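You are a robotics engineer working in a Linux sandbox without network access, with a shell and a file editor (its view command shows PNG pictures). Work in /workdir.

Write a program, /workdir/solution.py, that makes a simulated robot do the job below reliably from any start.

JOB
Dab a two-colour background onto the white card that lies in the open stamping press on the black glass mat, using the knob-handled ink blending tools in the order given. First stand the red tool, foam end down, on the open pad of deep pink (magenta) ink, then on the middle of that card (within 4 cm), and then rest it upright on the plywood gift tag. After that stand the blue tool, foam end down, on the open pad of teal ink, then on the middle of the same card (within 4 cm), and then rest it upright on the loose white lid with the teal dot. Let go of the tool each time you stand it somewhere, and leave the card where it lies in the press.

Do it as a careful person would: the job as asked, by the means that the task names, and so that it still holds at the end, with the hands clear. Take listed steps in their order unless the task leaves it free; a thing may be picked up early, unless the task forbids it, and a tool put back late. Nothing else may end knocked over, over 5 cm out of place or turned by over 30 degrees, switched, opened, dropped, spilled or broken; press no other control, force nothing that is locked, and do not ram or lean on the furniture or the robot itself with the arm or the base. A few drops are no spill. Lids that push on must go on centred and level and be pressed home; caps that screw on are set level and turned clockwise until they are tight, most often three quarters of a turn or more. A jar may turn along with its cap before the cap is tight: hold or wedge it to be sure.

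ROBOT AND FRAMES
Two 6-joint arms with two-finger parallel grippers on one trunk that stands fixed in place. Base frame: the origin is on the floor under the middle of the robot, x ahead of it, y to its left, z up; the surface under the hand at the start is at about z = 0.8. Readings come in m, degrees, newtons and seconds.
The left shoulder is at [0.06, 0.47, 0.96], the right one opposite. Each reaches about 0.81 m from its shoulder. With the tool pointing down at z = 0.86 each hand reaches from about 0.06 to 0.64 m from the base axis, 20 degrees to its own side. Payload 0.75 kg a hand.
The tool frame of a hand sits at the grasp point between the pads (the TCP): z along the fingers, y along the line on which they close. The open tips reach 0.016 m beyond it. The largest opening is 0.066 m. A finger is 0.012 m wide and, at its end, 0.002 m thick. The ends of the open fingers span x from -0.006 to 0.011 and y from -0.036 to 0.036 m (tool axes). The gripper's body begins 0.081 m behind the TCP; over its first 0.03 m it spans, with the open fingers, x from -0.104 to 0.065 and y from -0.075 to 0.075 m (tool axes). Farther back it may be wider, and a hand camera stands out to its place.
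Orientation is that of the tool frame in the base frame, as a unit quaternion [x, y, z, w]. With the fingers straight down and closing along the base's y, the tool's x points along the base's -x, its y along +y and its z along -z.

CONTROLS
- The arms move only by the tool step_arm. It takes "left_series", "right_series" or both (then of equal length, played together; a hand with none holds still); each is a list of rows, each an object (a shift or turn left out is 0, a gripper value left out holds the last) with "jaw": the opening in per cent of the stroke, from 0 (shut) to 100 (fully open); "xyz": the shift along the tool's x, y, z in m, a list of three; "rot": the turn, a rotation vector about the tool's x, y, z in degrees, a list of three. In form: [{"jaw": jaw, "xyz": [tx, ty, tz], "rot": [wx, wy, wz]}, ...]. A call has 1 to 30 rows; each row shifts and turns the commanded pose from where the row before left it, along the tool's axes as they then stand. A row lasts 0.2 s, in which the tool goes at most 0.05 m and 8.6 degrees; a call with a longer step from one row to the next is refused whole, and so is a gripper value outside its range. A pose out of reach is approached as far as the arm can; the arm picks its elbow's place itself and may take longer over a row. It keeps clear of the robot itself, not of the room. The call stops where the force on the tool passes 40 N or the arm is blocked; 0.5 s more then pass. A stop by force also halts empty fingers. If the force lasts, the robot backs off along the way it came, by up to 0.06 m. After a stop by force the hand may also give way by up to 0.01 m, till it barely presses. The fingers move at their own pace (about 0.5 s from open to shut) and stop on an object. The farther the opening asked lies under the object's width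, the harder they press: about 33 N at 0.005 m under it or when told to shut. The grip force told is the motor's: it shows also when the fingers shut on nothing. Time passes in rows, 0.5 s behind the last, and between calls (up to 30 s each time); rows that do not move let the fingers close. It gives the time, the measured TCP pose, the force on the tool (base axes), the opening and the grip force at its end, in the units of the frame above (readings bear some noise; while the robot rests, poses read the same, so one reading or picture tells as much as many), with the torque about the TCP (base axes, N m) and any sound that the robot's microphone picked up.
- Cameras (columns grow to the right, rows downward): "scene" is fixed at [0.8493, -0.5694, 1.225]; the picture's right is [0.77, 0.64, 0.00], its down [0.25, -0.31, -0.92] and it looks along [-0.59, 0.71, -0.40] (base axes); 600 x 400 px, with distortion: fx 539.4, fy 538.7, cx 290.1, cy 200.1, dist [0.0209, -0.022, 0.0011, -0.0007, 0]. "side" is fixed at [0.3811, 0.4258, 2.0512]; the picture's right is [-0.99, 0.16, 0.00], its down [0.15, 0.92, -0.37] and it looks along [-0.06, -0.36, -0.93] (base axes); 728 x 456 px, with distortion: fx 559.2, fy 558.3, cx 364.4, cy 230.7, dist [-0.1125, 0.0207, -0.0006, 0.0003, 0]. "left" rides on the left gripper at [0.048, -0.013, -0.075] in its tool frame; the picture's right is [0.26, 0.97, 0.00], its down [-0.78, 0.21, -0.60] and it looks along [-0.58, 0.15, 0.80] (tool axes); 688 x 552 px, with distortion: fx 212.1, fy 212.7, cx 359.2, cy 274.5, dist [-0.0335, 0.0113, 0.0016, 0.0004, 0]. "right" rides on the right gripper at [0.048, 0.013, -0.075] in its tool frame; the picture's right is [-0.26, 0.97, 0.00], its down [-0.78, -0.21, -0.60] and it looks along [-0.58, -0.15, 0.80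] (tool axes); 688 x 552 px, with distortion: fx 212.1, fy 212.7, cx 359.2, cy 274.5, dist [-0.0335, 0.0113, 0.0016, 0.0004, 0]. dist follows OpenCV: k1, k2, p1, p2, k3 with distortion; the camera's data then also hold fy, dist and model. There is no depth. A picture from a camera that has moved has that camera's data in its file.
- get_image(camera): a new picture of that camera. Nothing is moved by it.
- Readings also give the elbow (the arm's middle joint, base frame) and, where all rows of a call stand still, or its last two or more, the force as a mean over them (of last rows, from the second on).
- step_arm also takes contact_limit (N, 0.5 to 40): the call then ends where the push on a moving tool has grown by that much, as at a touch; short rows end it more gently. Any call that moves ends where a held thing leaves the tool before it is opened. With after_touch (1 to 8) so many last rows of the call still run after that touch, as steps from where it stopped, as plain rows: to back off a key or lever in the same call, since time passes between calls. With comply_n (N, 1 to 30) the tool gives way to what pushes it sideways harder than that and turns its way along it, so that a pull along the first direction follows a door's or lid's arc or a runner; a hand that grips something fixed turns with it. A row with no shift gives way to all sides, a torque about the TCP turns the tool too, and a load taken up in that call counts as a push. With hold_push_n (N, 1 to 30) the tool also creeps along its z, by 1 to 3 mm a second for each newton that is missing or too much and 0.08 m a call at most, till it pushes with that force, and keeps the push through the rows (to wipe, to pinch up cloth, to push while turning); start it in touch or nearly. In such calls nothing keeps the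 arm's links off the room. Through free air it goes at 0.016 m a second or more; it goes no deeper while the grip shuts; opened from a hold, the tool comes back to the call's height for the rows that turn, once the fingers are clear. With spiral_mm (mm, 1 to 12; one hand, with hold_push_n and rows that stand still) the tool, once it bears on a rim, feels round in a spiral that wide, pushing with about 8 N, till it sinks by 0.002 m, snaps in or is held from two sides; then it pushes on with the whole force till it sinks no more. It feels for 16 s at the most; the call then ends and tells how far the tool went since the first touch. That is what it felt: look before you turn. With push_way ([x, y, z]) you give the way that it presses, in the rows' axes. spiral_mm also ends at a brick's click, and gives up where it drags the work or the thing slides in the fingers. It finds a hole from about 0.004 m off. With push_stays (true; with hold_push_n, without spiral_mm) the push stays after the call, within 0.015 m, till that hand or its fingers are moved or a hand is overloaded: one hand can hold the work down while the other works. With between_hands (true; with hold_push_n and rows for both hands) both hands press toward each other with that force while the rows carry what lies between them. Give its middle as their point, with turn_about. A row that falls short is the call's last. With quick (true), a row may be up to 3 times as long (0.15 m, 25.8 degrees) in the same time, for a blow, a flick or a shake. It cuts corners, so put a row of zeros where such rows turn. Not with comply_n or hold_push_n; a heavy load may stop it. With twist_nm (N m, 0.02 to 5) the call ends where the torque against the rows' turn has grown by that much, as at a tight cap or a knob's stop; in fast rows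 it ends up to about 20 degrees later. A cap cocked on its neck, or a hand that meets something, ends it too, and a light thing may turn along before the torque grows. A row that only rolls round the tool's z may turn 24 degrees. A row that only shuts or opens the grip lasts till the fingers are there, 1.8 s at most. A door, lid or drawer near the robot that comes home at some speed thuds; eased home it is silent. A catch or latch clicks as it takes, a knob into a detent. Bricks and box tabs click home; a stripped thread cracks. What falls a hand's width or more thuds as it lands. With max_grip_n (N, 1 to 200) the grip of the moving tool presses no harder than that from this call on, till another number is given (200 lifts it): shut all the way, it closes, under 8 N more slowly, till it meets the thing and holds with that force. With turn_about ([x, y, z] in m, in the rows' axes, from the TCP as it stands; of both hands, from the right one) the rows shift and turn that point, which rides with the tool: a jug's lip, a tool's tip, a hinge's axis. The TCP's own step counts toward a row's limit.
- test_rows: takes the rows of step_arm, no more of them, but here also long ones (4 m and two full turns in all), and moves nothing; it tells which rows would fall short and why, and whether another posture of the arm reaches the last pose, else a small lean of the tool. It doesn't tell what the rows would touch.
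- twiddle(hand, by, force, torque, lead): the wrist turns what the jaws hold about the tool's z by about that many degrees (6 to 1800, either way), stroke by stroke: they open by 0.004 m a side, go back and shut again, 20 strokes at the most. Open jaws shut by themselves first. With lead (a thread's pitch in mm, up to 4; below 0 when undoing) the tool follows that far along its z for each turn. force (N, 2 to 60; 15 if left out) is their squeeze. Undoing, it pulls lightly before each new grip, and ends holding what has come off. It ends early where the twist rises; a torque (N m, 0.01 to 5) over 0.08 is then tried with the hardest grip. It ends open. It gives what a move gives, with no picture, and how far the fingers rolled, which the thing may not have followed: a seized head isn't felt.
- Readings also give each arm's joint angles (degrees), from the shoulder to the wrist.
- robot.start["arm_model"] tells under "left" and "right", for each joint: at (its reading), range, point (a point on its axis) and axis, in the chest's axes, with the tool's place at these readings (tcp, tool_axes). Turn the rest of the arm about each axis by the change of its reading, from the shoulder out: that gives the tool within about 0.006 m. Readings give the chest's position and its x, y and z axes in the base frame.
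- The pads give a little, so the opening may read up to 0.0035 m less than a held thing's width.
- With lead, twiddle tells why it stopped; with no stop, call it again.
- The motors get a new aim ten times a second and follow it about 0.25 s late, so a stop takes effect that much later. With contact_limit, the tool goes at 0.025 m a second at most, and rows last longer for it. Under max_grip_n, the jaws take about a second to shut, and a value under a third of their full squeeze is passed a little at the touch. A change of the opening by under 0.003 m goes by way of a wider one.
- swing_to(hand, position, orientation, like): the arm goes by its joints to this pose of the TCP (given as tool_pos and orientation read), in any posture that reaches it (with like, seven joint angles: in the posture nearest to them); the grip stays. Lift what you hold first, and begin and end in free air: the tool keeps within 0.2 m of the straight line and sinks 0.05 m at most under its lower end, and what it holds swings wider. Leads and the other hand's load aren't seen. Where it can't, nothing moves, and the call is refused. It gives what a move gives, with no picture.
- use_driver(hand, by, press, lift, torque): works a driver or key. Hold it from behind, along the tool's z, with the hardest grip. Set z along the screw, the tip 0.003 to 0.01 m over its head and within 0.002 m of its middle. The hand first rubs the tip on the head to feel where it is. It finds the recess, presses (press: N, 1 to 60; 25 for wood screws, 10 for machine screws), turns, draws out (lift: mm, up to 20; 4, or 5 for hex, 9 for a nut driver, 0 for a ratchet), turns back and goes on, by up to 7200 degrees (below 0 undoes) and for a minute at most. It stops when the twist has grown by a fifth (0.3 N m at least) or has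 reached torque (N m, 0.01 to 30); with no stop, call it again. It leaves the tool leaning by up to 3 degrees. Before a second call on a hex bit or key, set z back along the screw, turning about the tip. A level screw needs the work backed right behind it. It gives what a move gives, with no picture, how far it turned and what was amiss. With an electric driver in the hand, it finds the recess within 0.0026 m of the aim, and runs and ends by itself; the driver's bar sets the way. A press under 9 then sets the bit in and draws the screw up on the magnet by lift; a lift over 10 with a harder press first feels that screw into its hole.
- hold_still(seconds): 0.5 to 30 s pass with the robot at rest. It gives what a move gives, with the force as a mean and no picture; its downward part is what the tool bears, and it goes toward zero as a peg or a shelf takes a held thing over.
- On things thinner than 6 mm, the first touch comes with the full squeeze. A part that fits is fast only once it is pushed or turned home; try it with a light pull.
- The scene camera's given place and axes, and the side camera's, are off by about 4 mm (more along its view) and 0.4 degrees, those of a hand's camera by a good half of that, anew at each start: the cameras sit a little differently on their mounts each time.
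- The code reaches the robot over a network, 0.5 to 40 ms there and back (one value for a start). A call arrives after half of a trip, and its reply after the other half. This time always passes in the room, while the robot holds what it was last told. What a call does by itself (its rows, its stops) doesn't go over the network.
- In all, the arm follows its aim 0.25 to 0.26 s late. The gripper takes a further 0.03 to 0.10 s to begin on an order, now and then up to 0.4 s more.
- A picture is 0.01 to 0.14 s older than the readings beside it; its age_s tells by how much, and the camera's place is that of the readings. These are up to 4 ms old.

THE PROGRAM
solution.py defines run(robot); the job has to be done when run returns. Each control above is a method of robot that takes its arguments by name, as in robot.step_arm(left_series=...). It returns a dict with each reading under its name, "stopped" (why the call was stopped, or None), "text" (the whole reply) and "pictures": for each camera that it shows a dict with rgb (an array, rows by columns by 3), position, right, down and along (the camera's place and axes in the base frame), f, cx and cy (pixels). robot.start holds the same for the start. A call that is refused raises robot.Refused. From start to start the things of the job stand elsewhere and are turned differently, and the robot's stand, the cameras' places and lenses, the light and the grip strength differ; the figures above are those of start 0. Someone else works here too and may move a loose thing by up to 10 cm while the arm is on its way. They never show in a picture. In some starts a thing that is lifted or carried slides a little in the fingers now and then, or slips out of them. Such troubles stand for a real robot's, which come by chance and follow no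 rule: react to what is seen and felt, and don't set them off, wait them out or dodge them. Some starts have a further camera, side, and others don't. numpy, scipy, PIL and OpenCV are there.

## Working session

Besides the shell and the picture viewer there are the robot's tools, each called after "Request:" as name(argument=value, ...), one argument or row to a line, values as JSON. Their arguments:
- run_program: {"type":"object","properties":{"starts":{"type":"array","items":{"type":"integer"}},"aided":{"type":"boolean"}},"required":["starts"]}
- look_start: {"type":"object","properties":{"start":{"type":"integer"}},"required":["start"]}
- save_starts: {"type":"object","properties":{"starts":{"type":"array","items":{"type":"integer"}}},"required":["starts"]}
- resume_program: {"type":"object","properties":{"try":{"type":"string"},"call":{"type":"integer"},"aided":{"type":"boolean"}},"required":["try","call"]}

Start 0 reads:
t: 0.0
left_tool_pos: [0.3966, 0.2546, 1.0234]
left_orientation: [0.001, 1.0, 0.003, -0.005]
left_contact_force: [0.4, 0.2, -0.5]
left_ft_torque: [-0.03, -0.07, 0.02]
left_width: 0.0659
left_grasp_force: 0.1
left_joint angles: [32.6, 8.5, 0.0, 86.3, 0.0, 86.0, 32.5]
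left_elbow: [0.1469, 0.4139, 1.248]
right_tool_pos: [0.3407, -0.0945, 0.97]
right_orientation: [-0.001, 1.0, -0.004, -0.004]
right_contact_force: [0.2, 0.1, -0.2]
right_ft_torque: [0.05, 0.0, 0.0]
right_width: 0.0659
right_grasp_force: 0.0
right_joint angles: [53.2, 23.4, 0.0, 74.7, 0.1, 82.6, 53.0]
right_elbow: [0.1639, -0.331, 1.212]
chest position: [-0.0001, 0.0, 0.96]
chest axes: [[1.0, 0.0, 0.0], [0.0, 1.0, 0.0], [0.0, 0.0, 1.0]]
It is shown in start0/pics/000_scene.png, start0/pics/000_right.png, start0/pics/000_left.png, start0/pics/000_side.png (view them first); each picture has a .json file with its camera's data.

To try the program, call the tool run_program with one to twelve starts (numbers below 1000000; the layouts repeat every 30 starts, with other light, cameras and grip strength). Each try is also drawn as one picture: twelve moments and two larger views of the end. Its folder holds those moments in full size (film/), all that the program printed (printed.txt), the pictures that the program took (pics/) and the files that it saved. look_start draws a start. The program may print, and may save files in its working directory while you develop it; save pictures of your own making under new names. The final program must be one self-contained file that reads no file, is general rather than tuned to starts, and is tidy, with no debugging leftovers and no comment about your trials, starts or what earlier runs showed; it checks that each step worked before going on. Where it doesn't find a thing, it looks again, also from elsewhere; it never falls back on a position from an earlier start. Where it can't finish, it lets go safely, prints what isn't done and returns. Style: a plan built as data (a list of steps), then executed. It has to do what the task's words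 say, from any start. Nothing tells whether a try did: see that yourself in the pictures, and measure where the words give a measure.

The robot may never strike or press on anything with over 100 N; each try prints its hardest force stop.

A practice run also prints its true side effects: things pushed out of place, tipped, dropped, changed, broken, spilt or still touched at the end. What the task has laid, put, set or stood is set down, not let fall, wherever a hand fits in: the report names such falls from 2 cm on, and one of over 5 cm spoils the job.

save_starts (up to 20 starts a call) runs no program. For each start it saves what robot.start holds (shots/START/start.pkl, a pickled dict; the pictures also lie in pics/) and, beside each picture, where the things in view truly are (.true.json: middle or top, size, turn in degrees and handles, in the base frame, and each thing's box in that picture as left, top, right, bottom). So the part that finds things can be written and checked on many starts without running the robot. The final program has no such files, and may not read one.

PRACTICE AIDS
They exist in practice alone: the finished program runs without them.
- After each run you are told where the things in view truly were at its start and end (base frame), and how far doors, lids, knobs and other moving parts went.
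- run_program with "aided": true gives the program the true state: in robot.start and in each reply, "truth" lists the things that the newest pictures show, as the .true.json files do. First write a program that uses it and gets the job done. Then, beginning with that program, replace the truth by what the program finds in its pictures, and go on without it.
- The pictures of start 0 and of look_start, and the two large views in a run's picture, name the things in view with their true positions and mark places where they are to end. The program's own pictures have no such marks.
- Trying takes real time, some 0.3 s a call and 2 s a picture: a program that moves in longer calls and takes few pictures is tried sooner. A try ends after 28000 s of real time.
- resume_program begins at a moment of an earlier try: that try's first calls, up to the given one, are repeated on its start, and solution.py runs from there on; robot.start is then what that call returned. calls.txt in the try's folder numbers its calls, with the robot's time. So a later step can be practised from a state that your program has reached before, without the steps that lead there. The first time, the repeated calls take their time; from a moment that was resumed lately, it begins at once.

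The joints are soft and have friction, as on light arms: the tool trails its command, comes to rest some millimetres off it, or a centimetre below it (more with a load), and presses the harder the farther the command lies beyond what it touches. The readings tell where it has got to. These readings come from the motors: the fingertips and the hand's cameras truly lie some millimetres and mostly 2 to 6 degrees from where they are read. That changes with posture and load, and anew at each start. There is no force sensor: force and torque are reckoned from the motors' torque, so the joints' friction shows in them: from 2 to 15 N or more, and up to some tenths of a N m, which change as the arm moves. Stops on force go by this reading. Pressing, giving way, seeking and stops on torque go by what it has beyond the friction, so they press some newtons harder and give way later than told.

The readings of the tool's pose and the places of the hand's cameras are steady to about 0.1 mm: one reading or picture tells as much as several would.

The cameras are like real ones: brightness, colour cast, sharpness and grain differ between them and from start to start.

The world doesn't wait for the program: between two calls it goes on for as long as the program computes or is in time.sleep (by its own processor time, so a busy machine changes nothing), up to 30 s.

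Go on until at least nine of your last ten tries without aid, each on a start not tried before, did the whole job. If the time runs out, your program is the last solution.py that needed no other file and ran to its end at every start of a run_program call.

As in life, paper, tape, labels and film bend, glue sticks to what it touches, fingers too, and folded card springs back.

```bash
cd /workdir; ls -laR . | head -50; cat start0/pics/*.json | head -150; nproc; free -g; python3 -V; pip list 2>/dev/null
```

```text
.:
total 16
drwxr-xr-x  4 agent agent 4096 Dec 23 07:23 .
drwxr-xr-x 22 root  root  4096 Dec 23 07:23 ..
drwxr-xr-x  2 agent agent 4096 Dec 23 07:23 pics
drwxr-xr-x  3 agent agent 4096 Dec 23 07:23 start0

./pics:
total 8
drwxr-xr-x 2 agent agent 4096 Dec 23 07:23 .
drwxr-xr-x 4 agent agent 4096 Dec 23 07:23 ..

./start0:
total 12
drwxr-xr-x 3 agent agent 4096 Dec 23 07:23 .
drwxr-xr-x 4 agent agent 4096 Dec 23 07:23 ..
drwxr-xr-x 2 agent agent 4096 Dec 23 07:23 pics

./start0/pics:
total 1848
drwxr-xr-x 2 agent agent   4096 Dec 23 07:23 .
drwxr-xr-x 3 agent agent   4096 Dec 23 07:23 ..
-rw-r--r-- 1 agent agent    275 Jan  1  1970 000_left.json
-rw-r--r-- 1 agent agent 453478 Jan  1  1970 000_left.png
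-rw-r--r-- 1 agent agent    279 Jan  1  1970 000_right.json
-rw-r--r-- 1 agent agent 550695 Jan  1  1970 000_right.png
-rw-r--r-- 1 agent agent    274 Jan  1  1970 000_scene.json
-rw-r--r-- 1 agent agent 371930 Jan  1  1970 000_scene.png
-rw-r--r-- 1 agent agent    277 Jan  1  1970 000_side.json
-rw-r--r-- 1 agent agent 484831 Jan  1  1970 000_side.png
{"position": [0.3495, 0.2414, 1.099], "right": [-0.2541, 0.9671, 0.0085], "down": [0.7815, 0.2002, 0.5909], "along": [0.5697, 0.1568, -0.8067], "f": 212.1, "cx": 359.2, "cy": 274.5, "fy": 212.7, "dist": [-0.0335, 0.0113, 0.0016, 0.0004, 0], "model": "radial", "age_s": 0.035}{"position": [0.2939, -0.0811, 1.0443], "right": [0.2545, 0.9671, -0.0105], "down": [0.7799, -0.1988, 0.5935], "along": [0.5718, -0.1592, -0.8048], "f": 212.1, "cx": 359.2, "cy": 274.5, "fy": 212.7, "dist": [-0.0335, 0.0113, 0.0016, 0.0004, 0], "model": "radial", "age_s": 0.039}{"position": [0.8493, -0.5694, 1.225], "right": [0.7697, 0.6384, 0.0], "down": [0.2538, -0.306, -0.9176], "along": [-0.5858, 0.7063, -0.3975], "f": 539.4, "cx": 290.1, "cy": 200.1, "fy": 538.7, "dist": [0.0209, -0.022, 0.0011, -0.0007, 0], "model": "radial", "age_s": 0.094}{"position": [0.3811, 0.4258, 2.0512], "right": [-0.9871, 0.1599, 0.0], "down": [0.1486, 0.9173, -0.3694], "along": [-0.0591, -0.3646, -0.9293], "f": 559.2, "cx": 364.4, "cy": 230.7, "fy": 558.3, "dist": [-0.1125, 0.0207, -0.0006, 0.0003, 0], "model": "radial", "age_s": 0.099}2
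               total        used        free      shared  buff/cache   available
Mem:               3           0           3           0           0           3
Swap:              0           0           0
Python 3.13.15
```

View /workdir/start0/pics/000_scene.png

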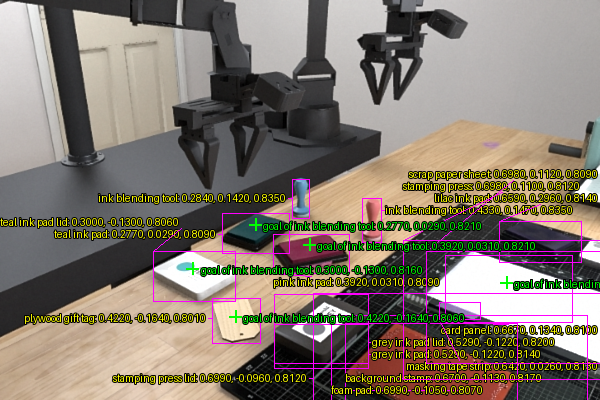

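View /workdir/start0/pics/000_side.png

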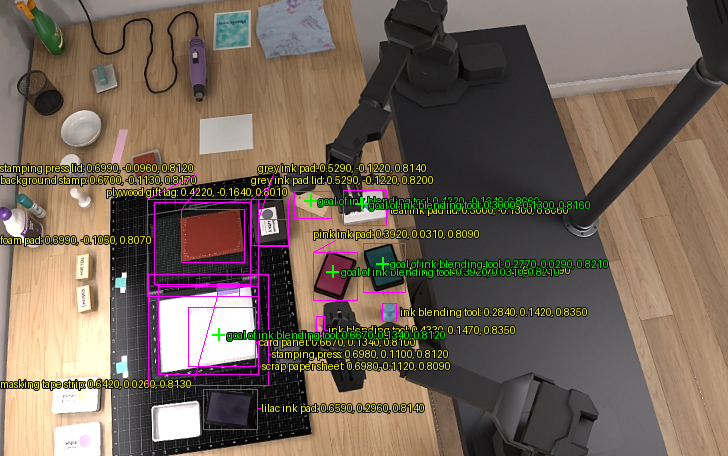

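View /workdir/start0/pics/000_left.png

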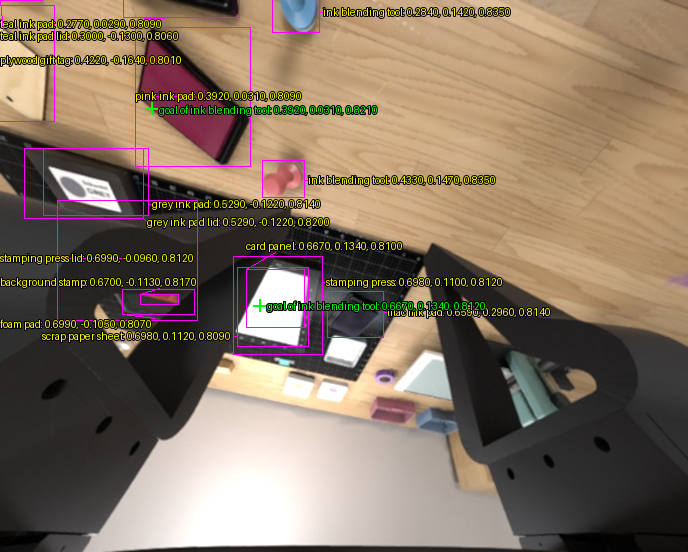

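View /workdir/start0/pics/000_right.png

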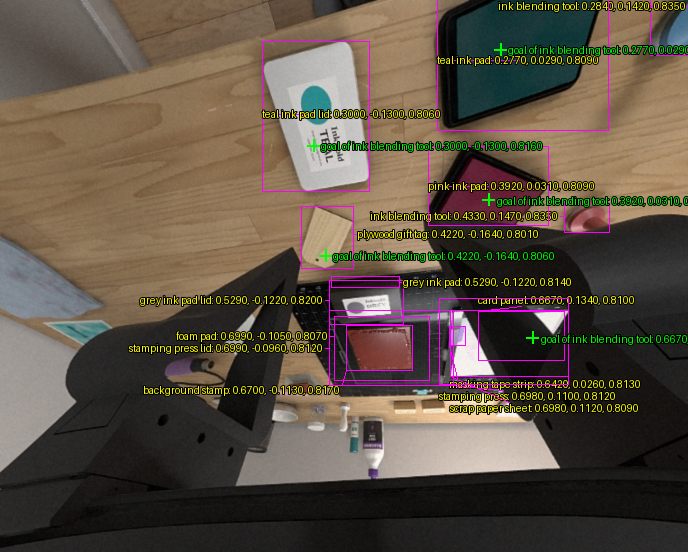

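Request:
save_starts(
  starts=[0,1,2,3,4,5,6,7,8,9,10,11,12,13,14,15,16,17,18,19],
)

```text
shots/0: start.pkl, pics/000_scene.true.json, pics/000_right.true.json, pics/000_left.true.json, pics/000_side.true.json
shots/1: start.pkl, pics/000_scene.true.json, pics/000_right.true.json, pics/000_left.true.json, pics/000_side.true.json
shots/2: start.pkl, pics/000_scene.true.json, pics/000_right.true.json, pics/000_left.true.json, pics/000_side.true.json
shots/3: start.pkl, pics/000_scene.true.json, pics/000_right.true.json, pics/000_left.true.json, pics/000_side.true.json
shots/4: start.pkl, pics/000_scene.true.json, pics/000_right.true.json, pics/000_left.true.json, pics/000_side.true.json
shots/5: start.pkl, pics/000_scene.true.json, pics/000_right.true.json, pics/000_left.true.json, pics/000_side.true.json
shots/6: start.pkl, pics/000_scene.true.json, pics/000_right.true.json, pics/000_left.true.json, pics/000_side.true.json
shots/7: start.pkl, pics/000_scene.true.json, pics/000_right.true.json, pics/000_left.true.json, pics/000_side.true.json
shots/8: start.pkl, pics/000_scene.true.json, pics/000_right.true.json, pics/000_left.true.json, pics/000_side.true.json
shots/9: start.pkl, pics/000_scene.true.json, pics/000_right.true.json, pics/000_left.true.json, pics/000_side.true.json
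shots/10: start.pkl, pics/000_scene.true.json, pics/000_right.true.json, pics/000_left.true.json, pics/000_side.true.json
shots/11: start.pkl, pics/000_scene.true.json, pics/000_right.true.json, pics/000_left.true.json, pics/000_side.true.json
shots/12: start.pkl, pics/000_scene.true.json, pics/000_right.true.json, pics/000_left.true.json, pics/000_side.true.json
shots/13: start.pkl, pics/000_scene.true.json, pics/000_right.true.json, pics/000_left.true.json, pics/000_side.true.json
shots/14: start.pkl, pics/000_scene.true.json, pics/000_right.true.json, pics/000_left.true.json, pics/000_side.true.json
shots/15: start.pkl, pics/000_scene.true.json, pics/000_right.true.json, pics/000_left.true.json, pics/000_side.true.json
shots/16: start.pkl, pics/000_scene.true.json, pics/000_right.true.json, pics/000_left.true.json, pics/000_side.true.json
shots/17: start.pkl, pics/000_scene.true.json, pics/000_right.true.json, pics/000_left.true.json, pics/000_side.true.json
shots/18: start.pkl, pics/000_scene.true.json, pics/000_right.true.json, pics/000_left.true.json, pics/000_side.true.json
shots/19: start.pkl, pics/000_scene.true.json, pics/000_right.true.json, pics/000_left.true.json, pics/000_side.true.json
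```

```bash
cd /workdir; ls -R shots/0; cat shots/0/pics/000_side.true.json; python3 -c "
import pickle
d=pickle.load(open('shots/0/start.pkl','rb'))
for k,v in d.items():
    if k=='pictures':
        for c,p in v.items(): print(c,{a:(b if a!='rgb' else b.shape) for a,b in p.items()})
    else: print(k,':',v)
"
```

```text
shots/0:
pics
start.pkl

shots/0/pics:
000_left.json
000_left.png
000_left.true.json
000_right.json
000_right.png
000_right.true.json
000_scene.json
000_scene.png
000_scene.true.json
000_side.json
000_side.png
000_side.true.json
{"time_s": 0.0, "things": [{"name": "ink blending tool", "centre": [0.433, 0.147, 0.835], "size": [0.032, 0.032, 0.071], "yaw": 112.0, "tilt": 0, "foot_top_z": [0.8, 0.871], "box": [316, 316, 324, 334]}, {"name": "pink ink pad", "centre": [0.392, 0.031, 0.809], "size": [0.074, 0.104, 0.018], "yaw": -28.0, "tilt": 0, "foot_top_z": [0.8, 0.818], "box": [313, 252, 357, 300]}, {"name": "card panel", "centre": [0.667, 0.134, 0.81], "corners": [[0.739, 0.081, 0.81], [0.737, 0.19, 0.81], [0.596, 0.187, 0.81], [0.598, 0.078, 0.81]], "top_z": 0.81, "own_corners": [[0.596, 0.187, 0.81], [0.598, 0.078, 0.81], [0.739, 0.081, 0.81], [0.737, 0.19, 0.81]], "lies_open": 1.0, "box": [188, 307, 255, 366]}, {"name": "plywood gift tag", "centre": [0.422, -0.164, 0.801], "size": [0.084, 0.048, 0.003], "yaw": 147.0, "tilt": 0, "foot_top_z": [0.8, 0.803], "box": [294, 191, 331, 218]}, {"name": "ink blending tool", "centre": [0.284, 0.142, 0.835], "size": [0.032, 0.032, 0.071], "yaw": 135.0, "tilt": 0, "foot_top_z": [0.8, 0.871], "box": [382, 303, 396, 321]}, {"name": "teal ink pad", "centre": [0.277, 0.029, 0.809], "size": [0.074, 0.104, 0.018], "yaw": -172.0, "tilt": 0, "foot_top_z": [0.8, 0.818], "box": [363, 243, 405, 292]}, {"name": "teal ink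 pad lid", "centre": [0.3, -0.13, 0.806], "size": [0.075, 0.105, 0.013], "yaw": -90.0, "tilt": 0, "foot_top_z": [0.8, 0.813], "box": [343, 190, 386, 225]}, {"name": "grey ink pad lid", "centre": [0.529, -0.122, 0.82], "size": [0.075, 0.105, 0.013], "yaw": 2.0, "tilt": 0, "foot_top_z": [0.813, 0.826], "box": [251, 199, 288, 245]}, {"name": "grey ink pad", "centre": [0.529, -0.122, 0.814], "size": [0.074, 0.104, 0.018], "yaw": 2.0, "tilt": 0, "foot_top_z": [0.805, 0.823], "box": [258, 219, 288, 246]}, {"name": "lilac ink pad", "centre": [0.659, 0.296, 0.814], "size": [0.074, 0.104, 0.018], "yaw": -105.0, "tilt": 0, "foot_top_z": [0.805, 0.823], "box": [203, 389, 257, 429]}, {"name": "masking tape strip", "centre": [0.642, 0.026, 0.813], "size": [0.024, 0.049, 0.006], "yaw": -90.0, "tilt": 0, "foot_top_z": [0.81, 0.816], "box": [217, 283, 239, 296]}, {"name": "background stamp", "centre": [0.67, -0.113, 0.817], "size": [0.112, 0.147, 0.006], "yaw": -89.0, "tilt": 1, "foot_top_z": [0.813, 0.821], "box": [181, 209, 244, 262]}, {"name": "stamping press lid", "centre": [0.699, -0.096, 0.812], "handles": [[0.699, -0.2, 0.81]], "moves": "turns", "axis": [1.0, 0.01, 0.0], "pivot": [0.589, 0.009, 0.816], "now": 181.0, "shut_open": [0.0, 181.0], "box": [147, 199, 258, 296]}, {"name": "foam pad", "centre": [0.699, -0.105, 0.807], "corners": [[0.812, -0.182, 0.807], [0.804, -0.017, 0.807], [0.586, -0.027, 0.807], [0.594, -0.193, 0.806]], "top_z": 0.807, "own_corners": [[0.586, -0.027, 0.807], [0.594, -0.193, 0.806], [0.812, -0.182, 0.807], [0.804, -0.017, 0.807]], "lies_open": 1.0, "box": [154, 202, 250, 284]}, {"name": "stamping press", "centre": [0.698, 0.11, 0.812], "size": [0.209, 0.257, 0.015], "yaw": -90.0, "tilt": 0, "foot_top_z": [0.805, 0.82], "box": [148, 274, 268, 385]}, {"name":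 "scrap paper sheet", "centre": [0.698, 0.112, 0.809], "corners": [[0.807, 0.03, 0.809], [0.806, 0.196, 0.809], [0.589, 0.194, 0.809], [0.59, 0.029, 0.809]], "top_z": 0.809, "own_corners": [[0.589, 0.194, 0.809], [0.59, 0.029, 0.809], [0.807, 0.03, 0.809], [0.806, 0.196, 0.809]], "lies_open": 1.0, "box": [158, 286, 258, 374]}]}stopped : None
text : t: 0.0
left_tool_pos: [0.3966, 0.2546, 1.0234]
left_orientation: [0.001, 1.0, 0.003, -0.005]
left_contact_force: [0.4, 0.2, -0.5]
left_ft_torque: [-0.03, -0.07, 0.02]
left_width: 0.0659
left_grasp_force: 0.1
left_joint angles: [32.6, 8.5, 0.0, 86.3, 0.0, 86.0, 32.5]
left_elbow: [0.1469, 0.4139, 1.248]
right_tool_pos: [0.3407, -0.0945, 0.97]
right_orientation: [-0.001, 1.0, -0.004, -0.004]
right_contact_force: [0.2, 0.1, -0.2]
right_ft_torque: [0.05, 0.0, 0.0]
right_width: 0.0659
right_grasp_force: 0.0
right_joint angles: [53.2, 23.4, 0.0, 74.7, 0.1, 82.6, 53.0]
right_elbow: [0.1639, -0.331, 1.212]
chest position: [-0.0001, 0.0, 0.96]
chest axes: [[1.0, 0.0, 0.0], [0.0, 1.0, 0.0], [0.0, 0.0, 1.0]]
t : 0.0
left_tool_pos : [0.3966, 0.2546, 1.0234]
left_orientation : [0.001, 1.0, 0.003, -0.005]
left_contact_force : [0.4, 0.2, -0.5]
left_ft_torque : [-0.03, -0.07, 0.02]
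left_width : 0.0659
left_grasp_force : 0.1
left_joint angles : [32.6, 8.5, 0.0, 86.3, 0.0, 86.0, 32.5]
left_elbow : [0.1469, 0.4139, 1.248]
right_tool_pos : [0.3407, -0.0945, 0.97]
right_orientation : [-0.001, 1.0, -0.004, -0.004]
right_contact_force : [0.2, 0.1, -0.2]
right_ft_torque : [0.05, 0.0, 0.0]
right_width : 0.0659
right_grasp_force : 0.0
right_joint angles : [53.2, 23.4, 0.0, 74.7, 0.1, 82.6, 53.0]
right_elbow : [0.1639, -0.331, 1.212]
chest position : [-0.0001, 0.0, 0.96]
chest axes : [[1.0, 0.0, 0.0], [0.0, 1.0, 0.0], [0.0, 0.0, 1.0]]
scene {'position': array([ 0.8493, -0.5694,  1.225 ]), 'right': array([0.7697, 0.6384, 0.    ]), 'down': array([ 0.2538, -0.306 , -0.9176]), 'along': array([-0.5858,  0.7063, -0.3975]), 'f': 539.4, 'cx': 290.1, 'cy': 200.1, 'fy': 538.7, 'dist': array([ 0.0209, -0.022 ,  0.0011, -0.0007,  0.    ]), 'model': 'radial', 'age_s': 0.094, 'rgb': (400, 600, 3)}
right {'position': array([ 0.2939, -0.0811,  1.0443]), 'right': array([ 0.2545,  0.9671, -0.0105]), 'down': array([ 0.7799, -0.1988,  0.5935]), 'along': array([ 0.5718, -0.1592, -0.8048]), 'f': 212.1, 'cx': 359.2, 'cy': 274.5, 'fy': 212.7, 'dist': array([-0.0335,  0.0113,  0.0016,  0.0004,  0.    ]), 'model': 'radial', 'age_s': 0.039, 'rgb': (552, 688, 3)}
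left {'position': array([0.3495, 0.2414, 1.099 ]), 'right': array([-0.2541,  0.9671,  0.0085]), 'down': array([0.7815, 0.2002, 0.5909]), 'along': array([ 0.5697,  0.1568, -0.8067]), 'f': 212.1, 'cx': 359.2, 'cy': 274.5, 'fy': 212.7, 'dist': array([-0.0335,  0.0113,  0.0016,  0.0004,  0.    ]), 'model': 'radial', 'age_s': 0.035, 'rgb': (552, 688, 3)}
side {'position': array([0.3811, 0.4258, 2.0512]), 'right': array([-0.9871,  0.1599,  0.    ]), 'down': array([ 0.1486,  0.9173, -0.3694]), 'along': array([-0.0591, -0.3646, -0.9293]), 'f': 559.2, 'cx': 364.4, 'cy': 230.7, 'fy': 558.3, 'dist': array([-0.1125,  0.0207, -0.0006,  0.0003,  0.    ]), 'model': 'radial', 'age_s': 0.099, 'rgb': (456, 728, 3)}
arm_model : {'left': {'at': [32.62, 8.46, 0.0, 86.3, -0.01, 85.97, 32.53], 'range': [[-175.0, 175.0], [-104.0, 70.0], [0.0, 0.0], [2.0, 178.0], [-175.0, 175.0], [-105.0, 126.0], [-175.0, 175.0]], 'point': [[0.06, 0.47, -0.0481], [0.06, 0.47, 0.0], [0.06, 0.47, 0.0], [0.1468, 0.4144, 0.288], [0.3146, 0.307, 0.2714], [0.3986, 0.2533, 0.2631], [0.3975, 0.254, 0.1584]], 'axis': [[0.0, 0.0, -1.0], [0.5391, 0.8422, 0.0], [0.0, 0.0, 0.0], [0.5391, 0.8422, 0.0], [-0.8393, 0.5373, 0.0829], [0.5391, 0.8422, 0.0002], [0.0105, -0.007, 0.9999]], 'slides': [False, False, False, False, False, False, False], 'tcp': [0.3966, 0.2547, 0.0634], 'tool_axes': [[-1.0, 0.0009, 0.0097], [0.001, 1.0, 0.007], [-0.0097, 0.007, -0.9999]]}, 'right': {'at': [53.2, 23.4, 0.0, 74.67, 0.09, 82.57, 53.0], 'range': [[-175.0, 175.0], [-104.0, 70.0], [0.0, 0.0], [2.0, 178.0], [-175.0, 175.0], [-105.0, 126.0], [-175.0, 175.0]], 'point': [[0.06, -0.47, -0.048], [0.06, -0.47, 0.0], [0.06, -0.47, 0.0], [0.1641, -0.3308, 0.2517], [0.2828, -0.1723, 0.2236], [0.3421, -0.093, 0.2096], [0.3412, -0.0938, 0.1048]], 'axis': [[0.0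, 0.0, 1.0], [-0.8007, 0.5991, 0.0], [0.0, 0.0, 0.0], [-0.8007, 0.5991, 0.0], [0.5931, 0.7928, -0.1404], [-0.8006, 0.5992, 0.0016], [-0.0079, -0.0079, -0.9999]], 'slides': [False, False, False, False, False, False, False], 'tcp': [0.3406, -0.0946, 0.0098], 'tool_axes': [[-1.0, -0.0024, 0.0071], [-0.0025, 1.0, -0.0079], [-0.0071, -0.0079, -0.9999]]}}
```

Request:
save_starts(
  starts=[20,21,22,23,24,25,26,27,28,29,30,31,32,33,34,35,36,37,38,39],
)

```text
shots/20: start.pkl, pics/000_scene.true.json, pics/000_right.true.json, pics/000_left.true.json, pics/000_side.true.json
shots/21: start.pkl, pics/000_scene.true.json, pics/000_right.true.json, pics/000_left.true.json, pics/000_side.true.json
shots/22: start.pkl, pics/000_scene.true.json, pics/000_right.true.json, pics/000_left.true.json, pics/000_side.true.json
shots/23: start.pkl, pics/000_scene.true.json, pics/000_right.true.json, pics/000_left.true.json, pics/000_side.true.json
shots/24: start.pkl, pics/000_scene.true.json, pics/000_right.true.json, pics/000_left.true.json, pics/000_side.true.json
shots/25: start.pkl, pics/000_scene.true.json, pics/000_right.true.json, pics/000_left.true.json, pics/000_side.true.json
shots/26: start.pkl, pics/000_scene.true.json, pics/000_right.true.json, pics/000_left.true.json, pics/000_side.true.json
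shots/27: start.pkl, pics/000_scene.true.json, pics/000_right.true.json, pics/000_left.true.json, pics/000_side.true.json
shots/28: start.pkl, pics/000_scene.true.json, pics/000_right.true.json, pics/000_left.true.json, pics/000_side.true.json
shots/29: start.pkl, pics/000_scene.true.json, pics/000_right.true.json, pics/000_left.true.json, pics/000_side.true.json
shots/30: start.pkl, pics/000_scene.true.json, pics/000_right.true.json, pics/000_left.true.json, pics/000_side.true.json
shots/31: start.pkl, pics/000_scene.true.json, pics/000_right.true.json, pics/000_left.true.json, pics/000_side.true.json
shots/32: start.pkl, pics/000_scene.true.json, pics/000_right.true.json, pics/000_left.true.json, pics/000_side.true.json
shots/33: start.pkl, pics/000_scene.true.json, pics/000_right.true.json, pics/000_left.true.json, pics/000_side.true.json
shots/34: start.pkl, pics/000_scene.true.json, pics/000_right.true.json, pics/000_left.true.json, pics/000_side.true.json
shots/35: start.pkl, pics/000_scene.true.json, pics/000_right.true.json, pics/000_left.true.json, pics/000_side.true.json
shots/36: start.pkl, pics/000_scene.true.json, pics/000_right.true.json, pics/000_left.true.json, pics/000_side.true.json
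shots/37: start.pkl, pics/000_scene.true.json, pics/000_right.true.json, pics/000_left.true.json, pics/000_side.true.json
shots/38: start.pkl, pics/000_scene.true.json, pics/000_right.true.json, pics/000_left.true.json, pics/000_side.true.json
shots/39: start.pkl, pics/000_scene.true.json, pics/000_right.true.json, pics/000_left.true.json, pics/000_side.true.json
```

```bash
cd /workdir; cat > survey.py <<'E'
import pickle,json,glob,sys
import numpy as np
for s in range(40):
    try: d=pickle.load(open(f'shots/{s}/start.pkl','rb'))
    except Exception as e: continue
    T={}
    for f in glob.glob(f'shots/{s}/pics/*.true.json'):
        for t in json.load(open(f))['things']:
            T[(t['name'],tuple(t['centre']))]=t
    print('START',s,list(d['pictures']),'L',d['left_tool_pos'],'R',d['right_tool_pos'], 'scene',d['pictures']['scene']['position'])
    for k,t in sorted(T.items()):
        if k[0] in('ink blending tool','pink ink pad','teal ink pad','teal ink pad lid','plywood gift tag','card panel','stamping press'): print('   ',k[0],k[1],t.get('yaw'),t.get('size'))
    print('    others:',sorted(set(k[0] for k in T)-{'ink blending tool','pink ink pad','teal ink pad','teal ink pad lid','plywood gift tag','card panel'}))
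E
python3 survey.py | head -200
```

```text
START 0 ['scene', 'right', 'left', 'side'] L [0.3966, 0.2546, 1.0234] R [0.3407, -0.0945, 0.97] scene [ 0.8493 -0.5694  1.225 ]
    card panel (0.667, 0.134, 0.81) None None
    ink blending tool (0.284, 0.142, 0.835) 135.0 [0.032, 0.032, 0.071]
    ink blending tool (0.433, 0.147, 0.835) 112.0 [0.032, 0.032, 0.071]
    pink ink pad (0.392, 0.031, 0.809) -28.0 [0.074, 0.104, 0.018]
    plywood gift tag (0.422, -0.164, 0.801) 147.0 [0.084, 0.048, 0.003]
    stamping press (0.698, 0.11, 0.812) -90.0 [0.209, 0.257, 0.015]
    teal ink pad (0.277, 0.029, 0.809) -172.0 [0.074, 0.104, 0.018]
    teal ink pad lid (0.3, -0.13, 0.806) -90.0 [0.075, 0.105, 0.013]
    others: ['background stamp', 'foam pad', 'grey ink pad', 'grey ink pad lid', 'lilac ink pad', 'masking tape strip', 'scrap paper sheet', 'stamping press', 'stamping press lid']
START 1 ['scene', 'right', 'left', 'side'] L [0.3357, 0.3294, 1.0938] R [0.3537, -0.0007, 0.9881] scene [ 0.5846 -0.6467  1.2617]
    card panel (0.717, 0.234, 0.81) None None
    ink blending tool (0.357, 0.275, 0.835) 61.0 [0.032, 0.032, 0.071]
    ink blending tool (0.45, 0.249, 0.835) 31.0 [0.032, 0.032, 0.071]
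    pink ink pad (0.456, 0.141, 0.809) -168.0 [0.074, 0.104, 0.018]
    plywood gift tag (0.465, -0.006, 0.801) 26.0 [0.084, 0.048, 0.003]
    teal ink pad (0.333, 0.119, 0.809) -82.0 [0.074, 0.104, 0.018]
    teal ink pad lid (0.35, -0.03, 0.806) -90.0 [0.075, 0.105, 0.013]
    others: ['background stamp', 'foam pad', 'grey ink pad', 'grey ink pad lid', 'masking tape strip', 'stamping press lid']
START 2 ['scene', 'right', 'left', 'side'] L [0.3434, 0.2393, 1.0377] R [0.3368, -0.1082, 1.0048] scene [ 0.895  -0.5993  1.2007]
    card panel (0.667, 0.184, 0.81) None None
    ink blending tool (0.303, 0.242, 0.835) -11.0 [0.032, 0.032, 0.071]
    ink blending tool (0.457, 0.155, 0.835) -67.0 [0.032, 0.032, 0.071]
    pink ink pad (0.417, 0.046, 0.809) 28.0 [0.074, 0.104, 0.018]
    plywood gift tag (0.401, -0.217, 0.801) 119.0 [0.084, 0.048, 0.003]
    stamping press (0.698, 0.16, 0.812) -90.0 [0.209, 0.257, 0.015]
    teal ink pad (0.284, 0.084, 0.809) -93.0 [0.074, 0.104, 0.018]
    teal ink pad lid (0.3, -0.08, 0.806) -90.0 [0.075, 0.105, 0.013]
    others: ['background stamp', 'foam pad', 'grey ink pad', 'grey ink pad lid', 'lilac ink pad', 'masking tape strip', 'spare card panel', 'stamping press', 'stamping press lid']
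START 3 ['scene', 'right', 'left', 'side'] L [0.3481, 0.2323, 1.0925] R [0.35, -0.0484, 0.968] scene [ 0.5821 -0.7133  1.1378]
    card panel (0.667, 0.184, 0.81) None None
    ink blending tool (0.328, 0.229, 0.835) -64.0 [0.032, 0.032, 0.071]
    ink blending tool (0.463, 0.176, 0.835) 142.0 [0.032, 0.032, 0.071]
    pink ink pad (0.415, 0.06, 0.809) -90.0 [0.074, 0.104, 0.018]
    plywood gift tag (0.408, -0.04, 0.801) -70.0 [0.084, 0.048, 0.003]
    teal ink pad (0.273, 0.07, 0.809) -90.0 [0.074, 0.104, 0.018]
    teal ink pad lid (0.3, -0.08, 0.806) -90.0 [0.075, 0.105, 0.013]
    others: ['background stamp', 'foam pad', 'glass craft mat', 'grey ink pad', 'grey ink pad lid', 'lilac ink pad', 'masking tape strip', 'scrap paper sheet', 'stamping press lid']
START 4 ['scene', 'right', 'left', 'side'] L [0.3874, 0.3386, 1.0329] R [0.2852, -0.052, 1.0543] scene [ 0.9953 -0.3673  1.2716]
    card panel (0.667, 0.184, 0.81) None None
    ink blending tool (0.33, 0.258, 0.835) 28.0 [0.032, 0.032, 0.071]
    ink blending tool (0.455, 0.194, 0.835) 94.0 [0.032, 0.032, 0.071]
    pink ink pad (0.441, 0.099, 0.809) -5.0 [0.074, 0.104, 0.018]
    plywood gift tag (0.447, -0.058, 0.801) -92.0 [0.084, 0.048, 0.003]
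    stamping press (0.698, 0.16, 0.812) -90.0 [0.209, 0.257, 0.015]
    teal ink pad (0.276, 0.055, 0.809) 70.0 [0.074, 0.104, 0.018]
    teal ink pad lid (0.3, -0.08, 0.806) -90.0 [0.075, 0.105, 0.013]
    others: ['grey ink pad', 'grey ink pad lid', 'lilac ink pad', 'masking tape strip', 'scrap paper sheet', 'stamping press']
START 5 ['scene', 'right', 'left', 'side'] L [0.337, 0.3159, 1.0902] R [0.3535, -0.0135, 0.9672] scene [0.8406 0.6999 1.1574]
    card panel (0.667, 0.234, 0.81) None None
    ink blending tool (0.33, 0.261, 0.835) 6.0 [0.032, 0.032, 0.071]
    ink blending tool (0.42, 0.226, 0.835) -44.0 [0.032, 0.032, 0.071]
    pink ink pad (0.415, 0.11, 0.809) -90.0 [0.074, 0.104, 0.018]
    plywood gift tag (0.402, -0.168, 0.801) 140.0 [0.084, 0.048, 0.003]
    teal ink pad (0.286, 0.141, 0.809) -168.0 [0.074, 0.104, 0.018]
    teal ink pad lid (0.3, -0.03, 0.806) -90.0 [0.075, 0.105, 0.013]
    others: ['background stamp', 'foam pad', 'glass craft mat', 'grey ink pad', 'grey ink pad lid', 'lilac ink pad', 'masking tape strip', 'spare card panel', 'stamping press lid']
START 6 ['scene', 'right', 'left', 'side'] L [0.398, 0.2211, 0.9955] R [0.3405, -0.0984, 1.0357] scene [ 1.0698 -0.3476  1.1426]
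    card panel (0.667, 0.184, 0.81) None None
    ink blending tool (0.295, 0.245, 0.835) -132.0 [0.032, 0.032, 0.071]
    ink blending tool (0.451, 0.131, 0.835) -110.0 [0.032, 0.032, 0.071]
    pink ink pad (0.417, 0.028, 0.809) 3.0 [0.074, 0.104, 0.018]
    plywood gift tag (0.341, -0.172, 0.801) -160.0 [0.084, 0.048, 0.003]
    stamping press (0.698, 0.16, 0.812) -90.0 [0.209, 0.257, 0.015]
    teal ink pad (0.292, 0.111, 0.809) 180.0 [0.074, 0.104, 0.018]
    teal ink pad lid (0.3, -0.08, 0.806) -90.0 [0.075, 0.105, 0.013]
    others: ['background stamp', 'glass craft mat', 'grey ink pad', 'grey ink pad lid', 'lilac ink pad', 'masking tape strip', 'scrap paper sheet', 'stamping press', 'stamping press lid']
START 7 ['scene', 'right', 'left', 'side'] L [0.3096, 0.1722, 1.0669] R [0.2721, -0.101, 1.0715] scene [0.958  0.6264 1.1188]
    card panel (0.717, 0.184, 0.81) None None
    ink blending tool (0.317, 0.183, 0.835) -33.0 [0.032, 0.032, 0.071]
    ink blending tool (0.469, 0.143, 0.835) -92.0 [0.032, 0.032, 0.071]
    pink ink pad (0.474, 0.038, 0.809) -169.0 [0.074, 0.104, 0.018]
    plywood gift tag (0.469, -0.11, 0.801) -162.0 [0.084, 0.048, 0.003]
    teal ink pad (0.344, 0.036, 0.809) 178.0 [0.074, 0.104, 0.018]
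    teal ink pad lid (0.35, -0.08, 0.806) -90.0 [0.075, 0.105, 0.013]
    others: ['grey ink pad', 'grey ink pad lid']
START 8 ['scene', 'right', 'left', 'side'] L [0.347, 0.2336, 1.0931] R [0.2798, -0.0764, 1.0476] scene [0.5125 0.7763 1.2903]
    card panel (0.667, 0.184, 0.81) None None
    ink blending tool (0.267, 0.216, 0.835) 2.0 [0.032, 0.032, 0.071]
    ink blending tool (0.461, 0.171, 0.835) 105.0 [0.032, 0.032, 0.071]
    pink ink pad (0.432, 0.072, 0.809) -87.0 [0.074, 0.104, 0.018]
    plywood gift tag (0.418, -0.135, 0.801) 59.0 [0.084, 0.048, 0.003]
    teal ink pad (0.288, 0.044, 0.809) -144.0 [0.074, 0.104, 0.018]
    teal ink pad lid (0.3, -0.08, 0.806) -90.0 [0.075, 0.105, 0.013]
    others: ['grey ink pad', 'grey ink pad lid', 'lilac ink pad', 'masking tape strip']
START 9 ['scene', 'right', 'left', 'side'] L [0.3847, 0.2607, 1.0357] R [0.2744, -0.0944, 1.0727] scene [ 0.706  -0.6574  1.0904]
    card panel (0.667, 0.184, 0.81) None None
    ink blending tool (0.265, 0.186, 0.835) -122.0 [0.032, 0.032, 0.071]
    ink blending tool (0.446, 0.145, 0.835) -80.0 [0.032, 0.032, 0.071]
    pink ink pad (0.416, 0.045, 0.809) -170.0 [0.074, 0.104, 0.018]
    plywood gift tag (0.41, -0.06, 0.801) -90.0 [0.084, 0.048, 0.003]
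    stamping press (0.698, 0.16, 0.812) -90.0 [0.209, 0.257, 0.015]
    teal ink pad (0.289, 0.04, 0.809) -9.0 [0.074, 0.104, 0.018]
    teal ink pad lid (0.3, -0.08, 0.806) -90.0 [0.075, 0.105, 0.013]
    others: ['glass craft mat', 'grey ink pad', 'grey ink pad lid', 'lilac ink pad', 'masking tape strip', 'scrap paper sheet', 'stamping press']
START 10 ['scene', 'right', 'left', 'side'] L [0.3418, 0.2414, 1.0641] R [0.3532, -0.0249, 1.0077] scene [0.6577 0.8262 1.1094]
    card panel (0.667, 0.234, 0.81) None None
    ink blending tool (0.298, 0.22, 0.835) 136.0 [0.032, 0.032, 0.071]
    ink blending tool (0.462, 0.216, 0.835) 7.0 [0.032, 0.032, 0.071]
    pink ink pad (0.418, 0.086, 0.809) -83.0 [0.074, 0.104, 0.018]
    plywood gift tag (0.413, -0.004, 0.801) -102.0 [0.084, 0.048, 0.003]
    stamping press (0.698, 0.21, 0.812) -90.0 [0.209, 0.257, 0.015]
    teal ink pad (0.275, 0.108, 0.809) -172.0 [0.074, 0.104, 0.018]
    teal ink pad lid (0.3, -0.03, 0.806) -90.0 [0.075, 0.105, 0.013]
    others: ['background stamp', 'foam pad', 'grey ink pad', 'grey ink pad lid', 'lilac ink pad', 'masking tape strip', 'spare card panel', 'stamping press', 'stamping press lid']
START 11 ['scene', 'right', 'left', 'side'] L [0.4438, 0.3712, 1.0064] R [0.3523, -0.0293, 0.9675] scene [0.2873 0.9387 1.1764]
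    card panel (0.667, 0.234, 0.81) None None
    ink blending tool (0.325, 0.273, 0.835) 49.0 [0.032, 0.032, 0.071]
    ink blending tool (0.465, 0.19, 0.835) -49.0 [0.032, 0.032, 0.071]
    pink ink pad (0.422, 0.058, 0.809) 84.0 [0.074, 0.104, 0.018]
    plywood gift tag (0.423, -0.042, 0.801) 128.0 [0.084, 0.048, 0.003]
    stamping press (0.698, 0.21, 0.812) -90.0 [0.209, 0.257, 0.015]
    teal ink pad (0.284, 0.17, 0.809) 72.0 [0.074, 0.104, 0.018]
    teal ink pad lid (0.3, -0.03, 0.806) -90.0 [0.075, 0.105, 0.013]
    others: ['background stamp', 'foam pad', 'grey ink pad', 'grey ink pad lid', 'lilac ink pad', 'masking tape strip', 'scrap paper sheet', 'stamping press', 'stamping press lid']
START 12 ['scene', 'right', 'left', 'side'] L [0.3141, 0.164, 1.0821] R [0.2783, -0.0812, 1.0834] scene [ 0.9186 -0.5734  1.2961]
    card panel (0.667, 0.184, 0.81) None None
    ink blending tool (0.261, 0.18, 0.835) -14.0 [0.032, 0.032, 0.071]
    ink blending tool (0.449, 0.157, 0.835) -120.0 [0.032, 0.032, 0.071]
    pink ink pad (0.425, 0.066, 0.809) -97.0 [0.074, 0.104, 0.018]
    plywood gift tag (0.437, -0.209, 0.801) 88.0 [0.084, 0.048, 0.003]
    teal ink pad (0.27, 0.059, 0.809) 90.0 [0.074, 0.104, 0.018]
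    teal ink pad lid (0.3, -0.08, 0.806) -90.0 [0.075, 0.105, 0.013]
    others: ['grey ink pad', 'grey ink pad lid', 'masking tape strip']
START 13 ['scene', 'right', 'left', 'side'] L [0.4583, 0.3391, 1.0267] R [0.2892, -0.0221, 1.0372] scene [ 1.0187 -0.3268  1.22  ]
    card panel (0.667, 0.234, 0.81) None None
    ink blending tool (0.285, 0.27, 0.835) -99.0 [0.032, 0.032, 0.071]
    ink blending tool (0.454, 0.208, 0.835) 148.0 [0.032, 0.032, 0.071]
    pink ink pad (0.425, 0.108, 0.809) 125.0 [0.074, 0.104, 0.018]
    plywood gift tag (0.423, -0.093, 0.801) 10.0 [0.084, 0.048, 0.003]
    stamping press (0.698, 0.21, 0.812) -90.0 [0.209, 0.257, 0.015]
    teal ink pad (0.275, 0.167, 0.809) -63.0 [0.074, 0.104, 0.018]
    teal ink pad lid (0.3, -0.03, 0.806) -90.0 [0.075, 0.105, 0.013]
    others: ['background stamp', 'glass craft mat', 'grey ink pad', 'grey ink pad lid', 'lilac ink pad', 'lilac ink pad lid', 'masking tape strip', 'scrap paper sheet', 'stamping press']
START 14 ['scene', 'right', 'left', 'side'] L [0.4123, 0.3274, 1.0554] R [0.2858, -0.0459, 1.0526] scene [-0.2429  0.5255  1.2657]
    card panel (0.717, 0.234, 0.81) None None
    ink blending tool (0.319, 0.239, 0.835) -52.0 [0.032, 0.032, 0.071]
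    ink blending tool (0.451, 0.236, 0.835) -132.0 [0.032, 0.032, 0.071]
    pink ink pad (0.475, 0.111, 0.809) 153.0 [0.074, 0.104, 0.018]
    plywood gift tag (0.449, -0.033, 0.801) 82.0 [0.084, 0.048, 0.003]
    stamping press (0.748, 0.21, 0.812) -90.0 [0.209, 0.257, 0.015]
    teal ink pad (0.325, 0.089, 0.809) -15.0 [0.074, 0.104, 0.018]
    teal ink pad lid (0.35, -0.03, 0.806) -90.0 [0.075, 0.105, 0.013]
    others: ['grey ink pad', 'grey ink pad lid', 'lilac ink pad', 'masking tape strip', 'scrap paper sheet', 'stamping press']
START 15 ['scene', 'right', 'left', 'side'] L [0.3408, 0.2422, 1.0708] R [0.3443, -0.0816, 0.9695] scene [ 1.0045 -0.4779  1.1645]
    card panel (0.667, 0.234, 0.81) None None
    ink blending tool (0.264, 0.246, 0.835) 5.0 [0.032, 0.032, 0.071]
    ink blending tool (0.453, 0.233, 0.835) -91.0 [0.032, 0.032, 0.071]
    pink ink pad (0.417, 0.078, 0.809) -172.0 [0.074, 0.104, 0.018]
    plywood gift tag (0.432, -0.142, 0.801) -48.0 [0.084, 0.048, 0.003]
    stamping press (0.698, 0.21, 0.812) -90.0 [0.209, 0.257, 0.015]
    teal ink pad (0.289, 0.087, 0.809) 109.0 [0.074, 0.104, 0.018]
    teal ink pad lid (0.3, -0.03, 0.806) -90.0 [0.075, 0.105, 0.013]
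    others: ['background stamp', 'foam pad', 'grey ink pad', 'grey ink pad lid', 'lilac ink pad', 'masking tape strip', 'spare card panel', 'stamping press', 'stamping press lid']
START 16 ['scene', 'right', 'left', 'side'] L [0.3106, 0.171, 1.0587] R [0.283, -0.0626, 1.0457] scene [0.4644 0.8406 1.1366]
    card panel (0.667, 0.184, 0.81) None None
    ink blending tool (0.307, 0.25, 0.835) 99.0 [0.032, 0.032, 0.071]
    ink blending tool (0.471, 0.173, 0.835) -86.0 [0.032, 0.032, 0.071]
    pink ink pad (0.412, 0.051, 0.809) -2.0 [0.074, 0.104, 0.018]
    plywood gift tag (0.427, -0.121, 0.801) 30.0 [0.084, 0.048, 0.003]
    teal ink pad (0.308, 0.098, 0.809) 174.0 [0.074, 0.104, 0.018]
    teal ink pad lid (0.3, -0.08, 0.806) -90.0 [0.075, 0.105, 0.013]
    others: ['background stamp', 'grey ink pad', 'grey ink pad lid', 'masking tape strip']
START 17 ['scene', 'right', 'left', 'side'] L [0.3909, 0.2281, 0.9983] R [0.3426, -0.0887, 0.9691] scene [0.5189 0.831  1.1419]
    card panel (0.667, 0.184, 0.81) None None
    ink blending tool (0.342, 0.242, 0.835) 177.0 [0.032, 0.032, 0.071]
    ink blending tool (0.454, 0.228, 0.835) -89.0 [0.032, 0.032, 0.071]
    pink ink pad (0.434, 0.025, 0.809) -173.0 [0.074, 0.104, 0.018]
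    plywood gift tag (0.431, -0.11, 0.801) -60.0 [0.084, 0.048, 0.003]
    stamping press (0.698, 0.16, 0.812) -90.0 [0.209, 0.257, 0.015]
    teal ink pad (0.278, 0.083, 0.809) 126.0 [0.074, 0.104, 0.018]
    teal ink pad lid (0.3, -0.08, 0.806) -90.0 [0.075, 0.105, 0.013]
    others: ['background stamp', 'glass craft mat', 'grey ink pad', 'grey ink pad lid', 'lilac ink pad', 'masking tape strip', 'scrap paper sheet', 'stamping press', 'stamping press lid']
START 18 ['scene', 'right', 'left', 'side'] L [0.3538, 0.2239, 1.0294] R [0.3367, -0.1089, 0.9952] scene [0.1975 0.781  1.1566]
    card panel (0.717, 0.184, 0.81) None None
    ink blending tool (0.359, 0.217, 0.835) -83.0 [0.032, 0.032, 0.071]
    ink blending tool (0.475, 0.16, 0.835) -88.0 [0.032, 0.032, 0.071]
    pink ink pad (0.481, -0.041, 0.809) 3.0 [0.074, 0.104, 0.018]
    plywood gift tag (0.404, -0.202, 0.801) 63.0 [0.084, 0.048, 0.003]
    teal ink pad (0.356, 0.111, 0.809) 175.0 [0.074, 0.104, 0.018]
    teal ink pad lid (0.35, -0.08, 0.806) -90.0 [0.075, 0.105, 0.013]
    others: ['background stamp', 'grey ink pad', 'grey ink pad lid', 'lilac ink pad', 'masking tape strip']
START 19 ['scene', 'right', 'left', 'side'] L [0.3346, 0.2514, 1.071] R [0.3509, -0.0465, 1.0012] scene [ 0.8582 -0.5842  1.0985]
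    card panel (0.667, 0.184, 0.81) None None
    ink blending tool (0.356, 0.213, 0.835) 41.0 [0.032, 0.032, 0.071]
    ink blending tool (0.451, 0.176, 0.835) 67.0 [0.032, 0.032, 0.071]
    pink ink pad (0.403, 0.077, 0.809) 177.0 [0.074, 0.104, 0.018]
    plywood gift tag (0.431, -0.105, 0.801) 85.0 [0.084, 0.048, 0.003]
    teal ink pad (0.277, 0.061, 0.809) -55.0 [0.074, 0.104, 0.018]
    teal ink pad lid (0.3, -0.08, 0.806) -90.0 [0.075, 0.105, 0.013]
    others: ['background stamp', 'foam pad', 'glass craft mat', 'grey ink pad', 'grey ink pad lid', 'lilac ink pad', 'masking tape strip', 'scrap paper sheet', 'stamping press lid']
START 20 ['scene', 'right', 'left', 'side'] L [0.3658, 0.2037, 1.0193] R [0.285, -0.0518, 1.0436] scene [0.4932 0.8281 1.1227]
    card panel (0.717, 0.184, 0.81) None None
    ink blending tool (0.358, 0.227, 0.835) -51.0 [0.032, 0.032, 0.071]
    ink blending tool (0.511, 0.181, 0.835) -17.0 [0.032, 0.032, 0.071]
    pink ink pad (0.483, 0.06, 0.809) 100.0 [0.074, 0.104, 0.018]
    plywood gift tag (0.454, -0.155, 0.801) -113.0 [0.084, 0.048, 0.003]
    stamping press (0.748, 0.16, 0.812) -90.0 [0.209, 0.257, 0.015]
    teal ink pad (0.321, 0.078, 0.809) 13.0 [0.074, 0.104, 0.018]
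    teal ink pad lid (0.35, -0.08, 0.806) -90.0 [0.075, 0.105, 0.013]Traceback (most recent call last):
  File "/workdir/survey.py", line 12, in <module>
    if k[0] in('ink blending tool','pink ink pad','teal ink pad','teal ink pad lid','plywood gift tag','card panel','stamping press'): print('   ',k[0],k[1],t.get('yaw'),t.get('size'))
                                                                                                                                       ~~~~~^^^^^^^^^^^^^^^^^^^^^^^^^^^^^^^^^^^^^^^^^^^^
BrokenPipeError: [Errno 32] Broken pipe
```

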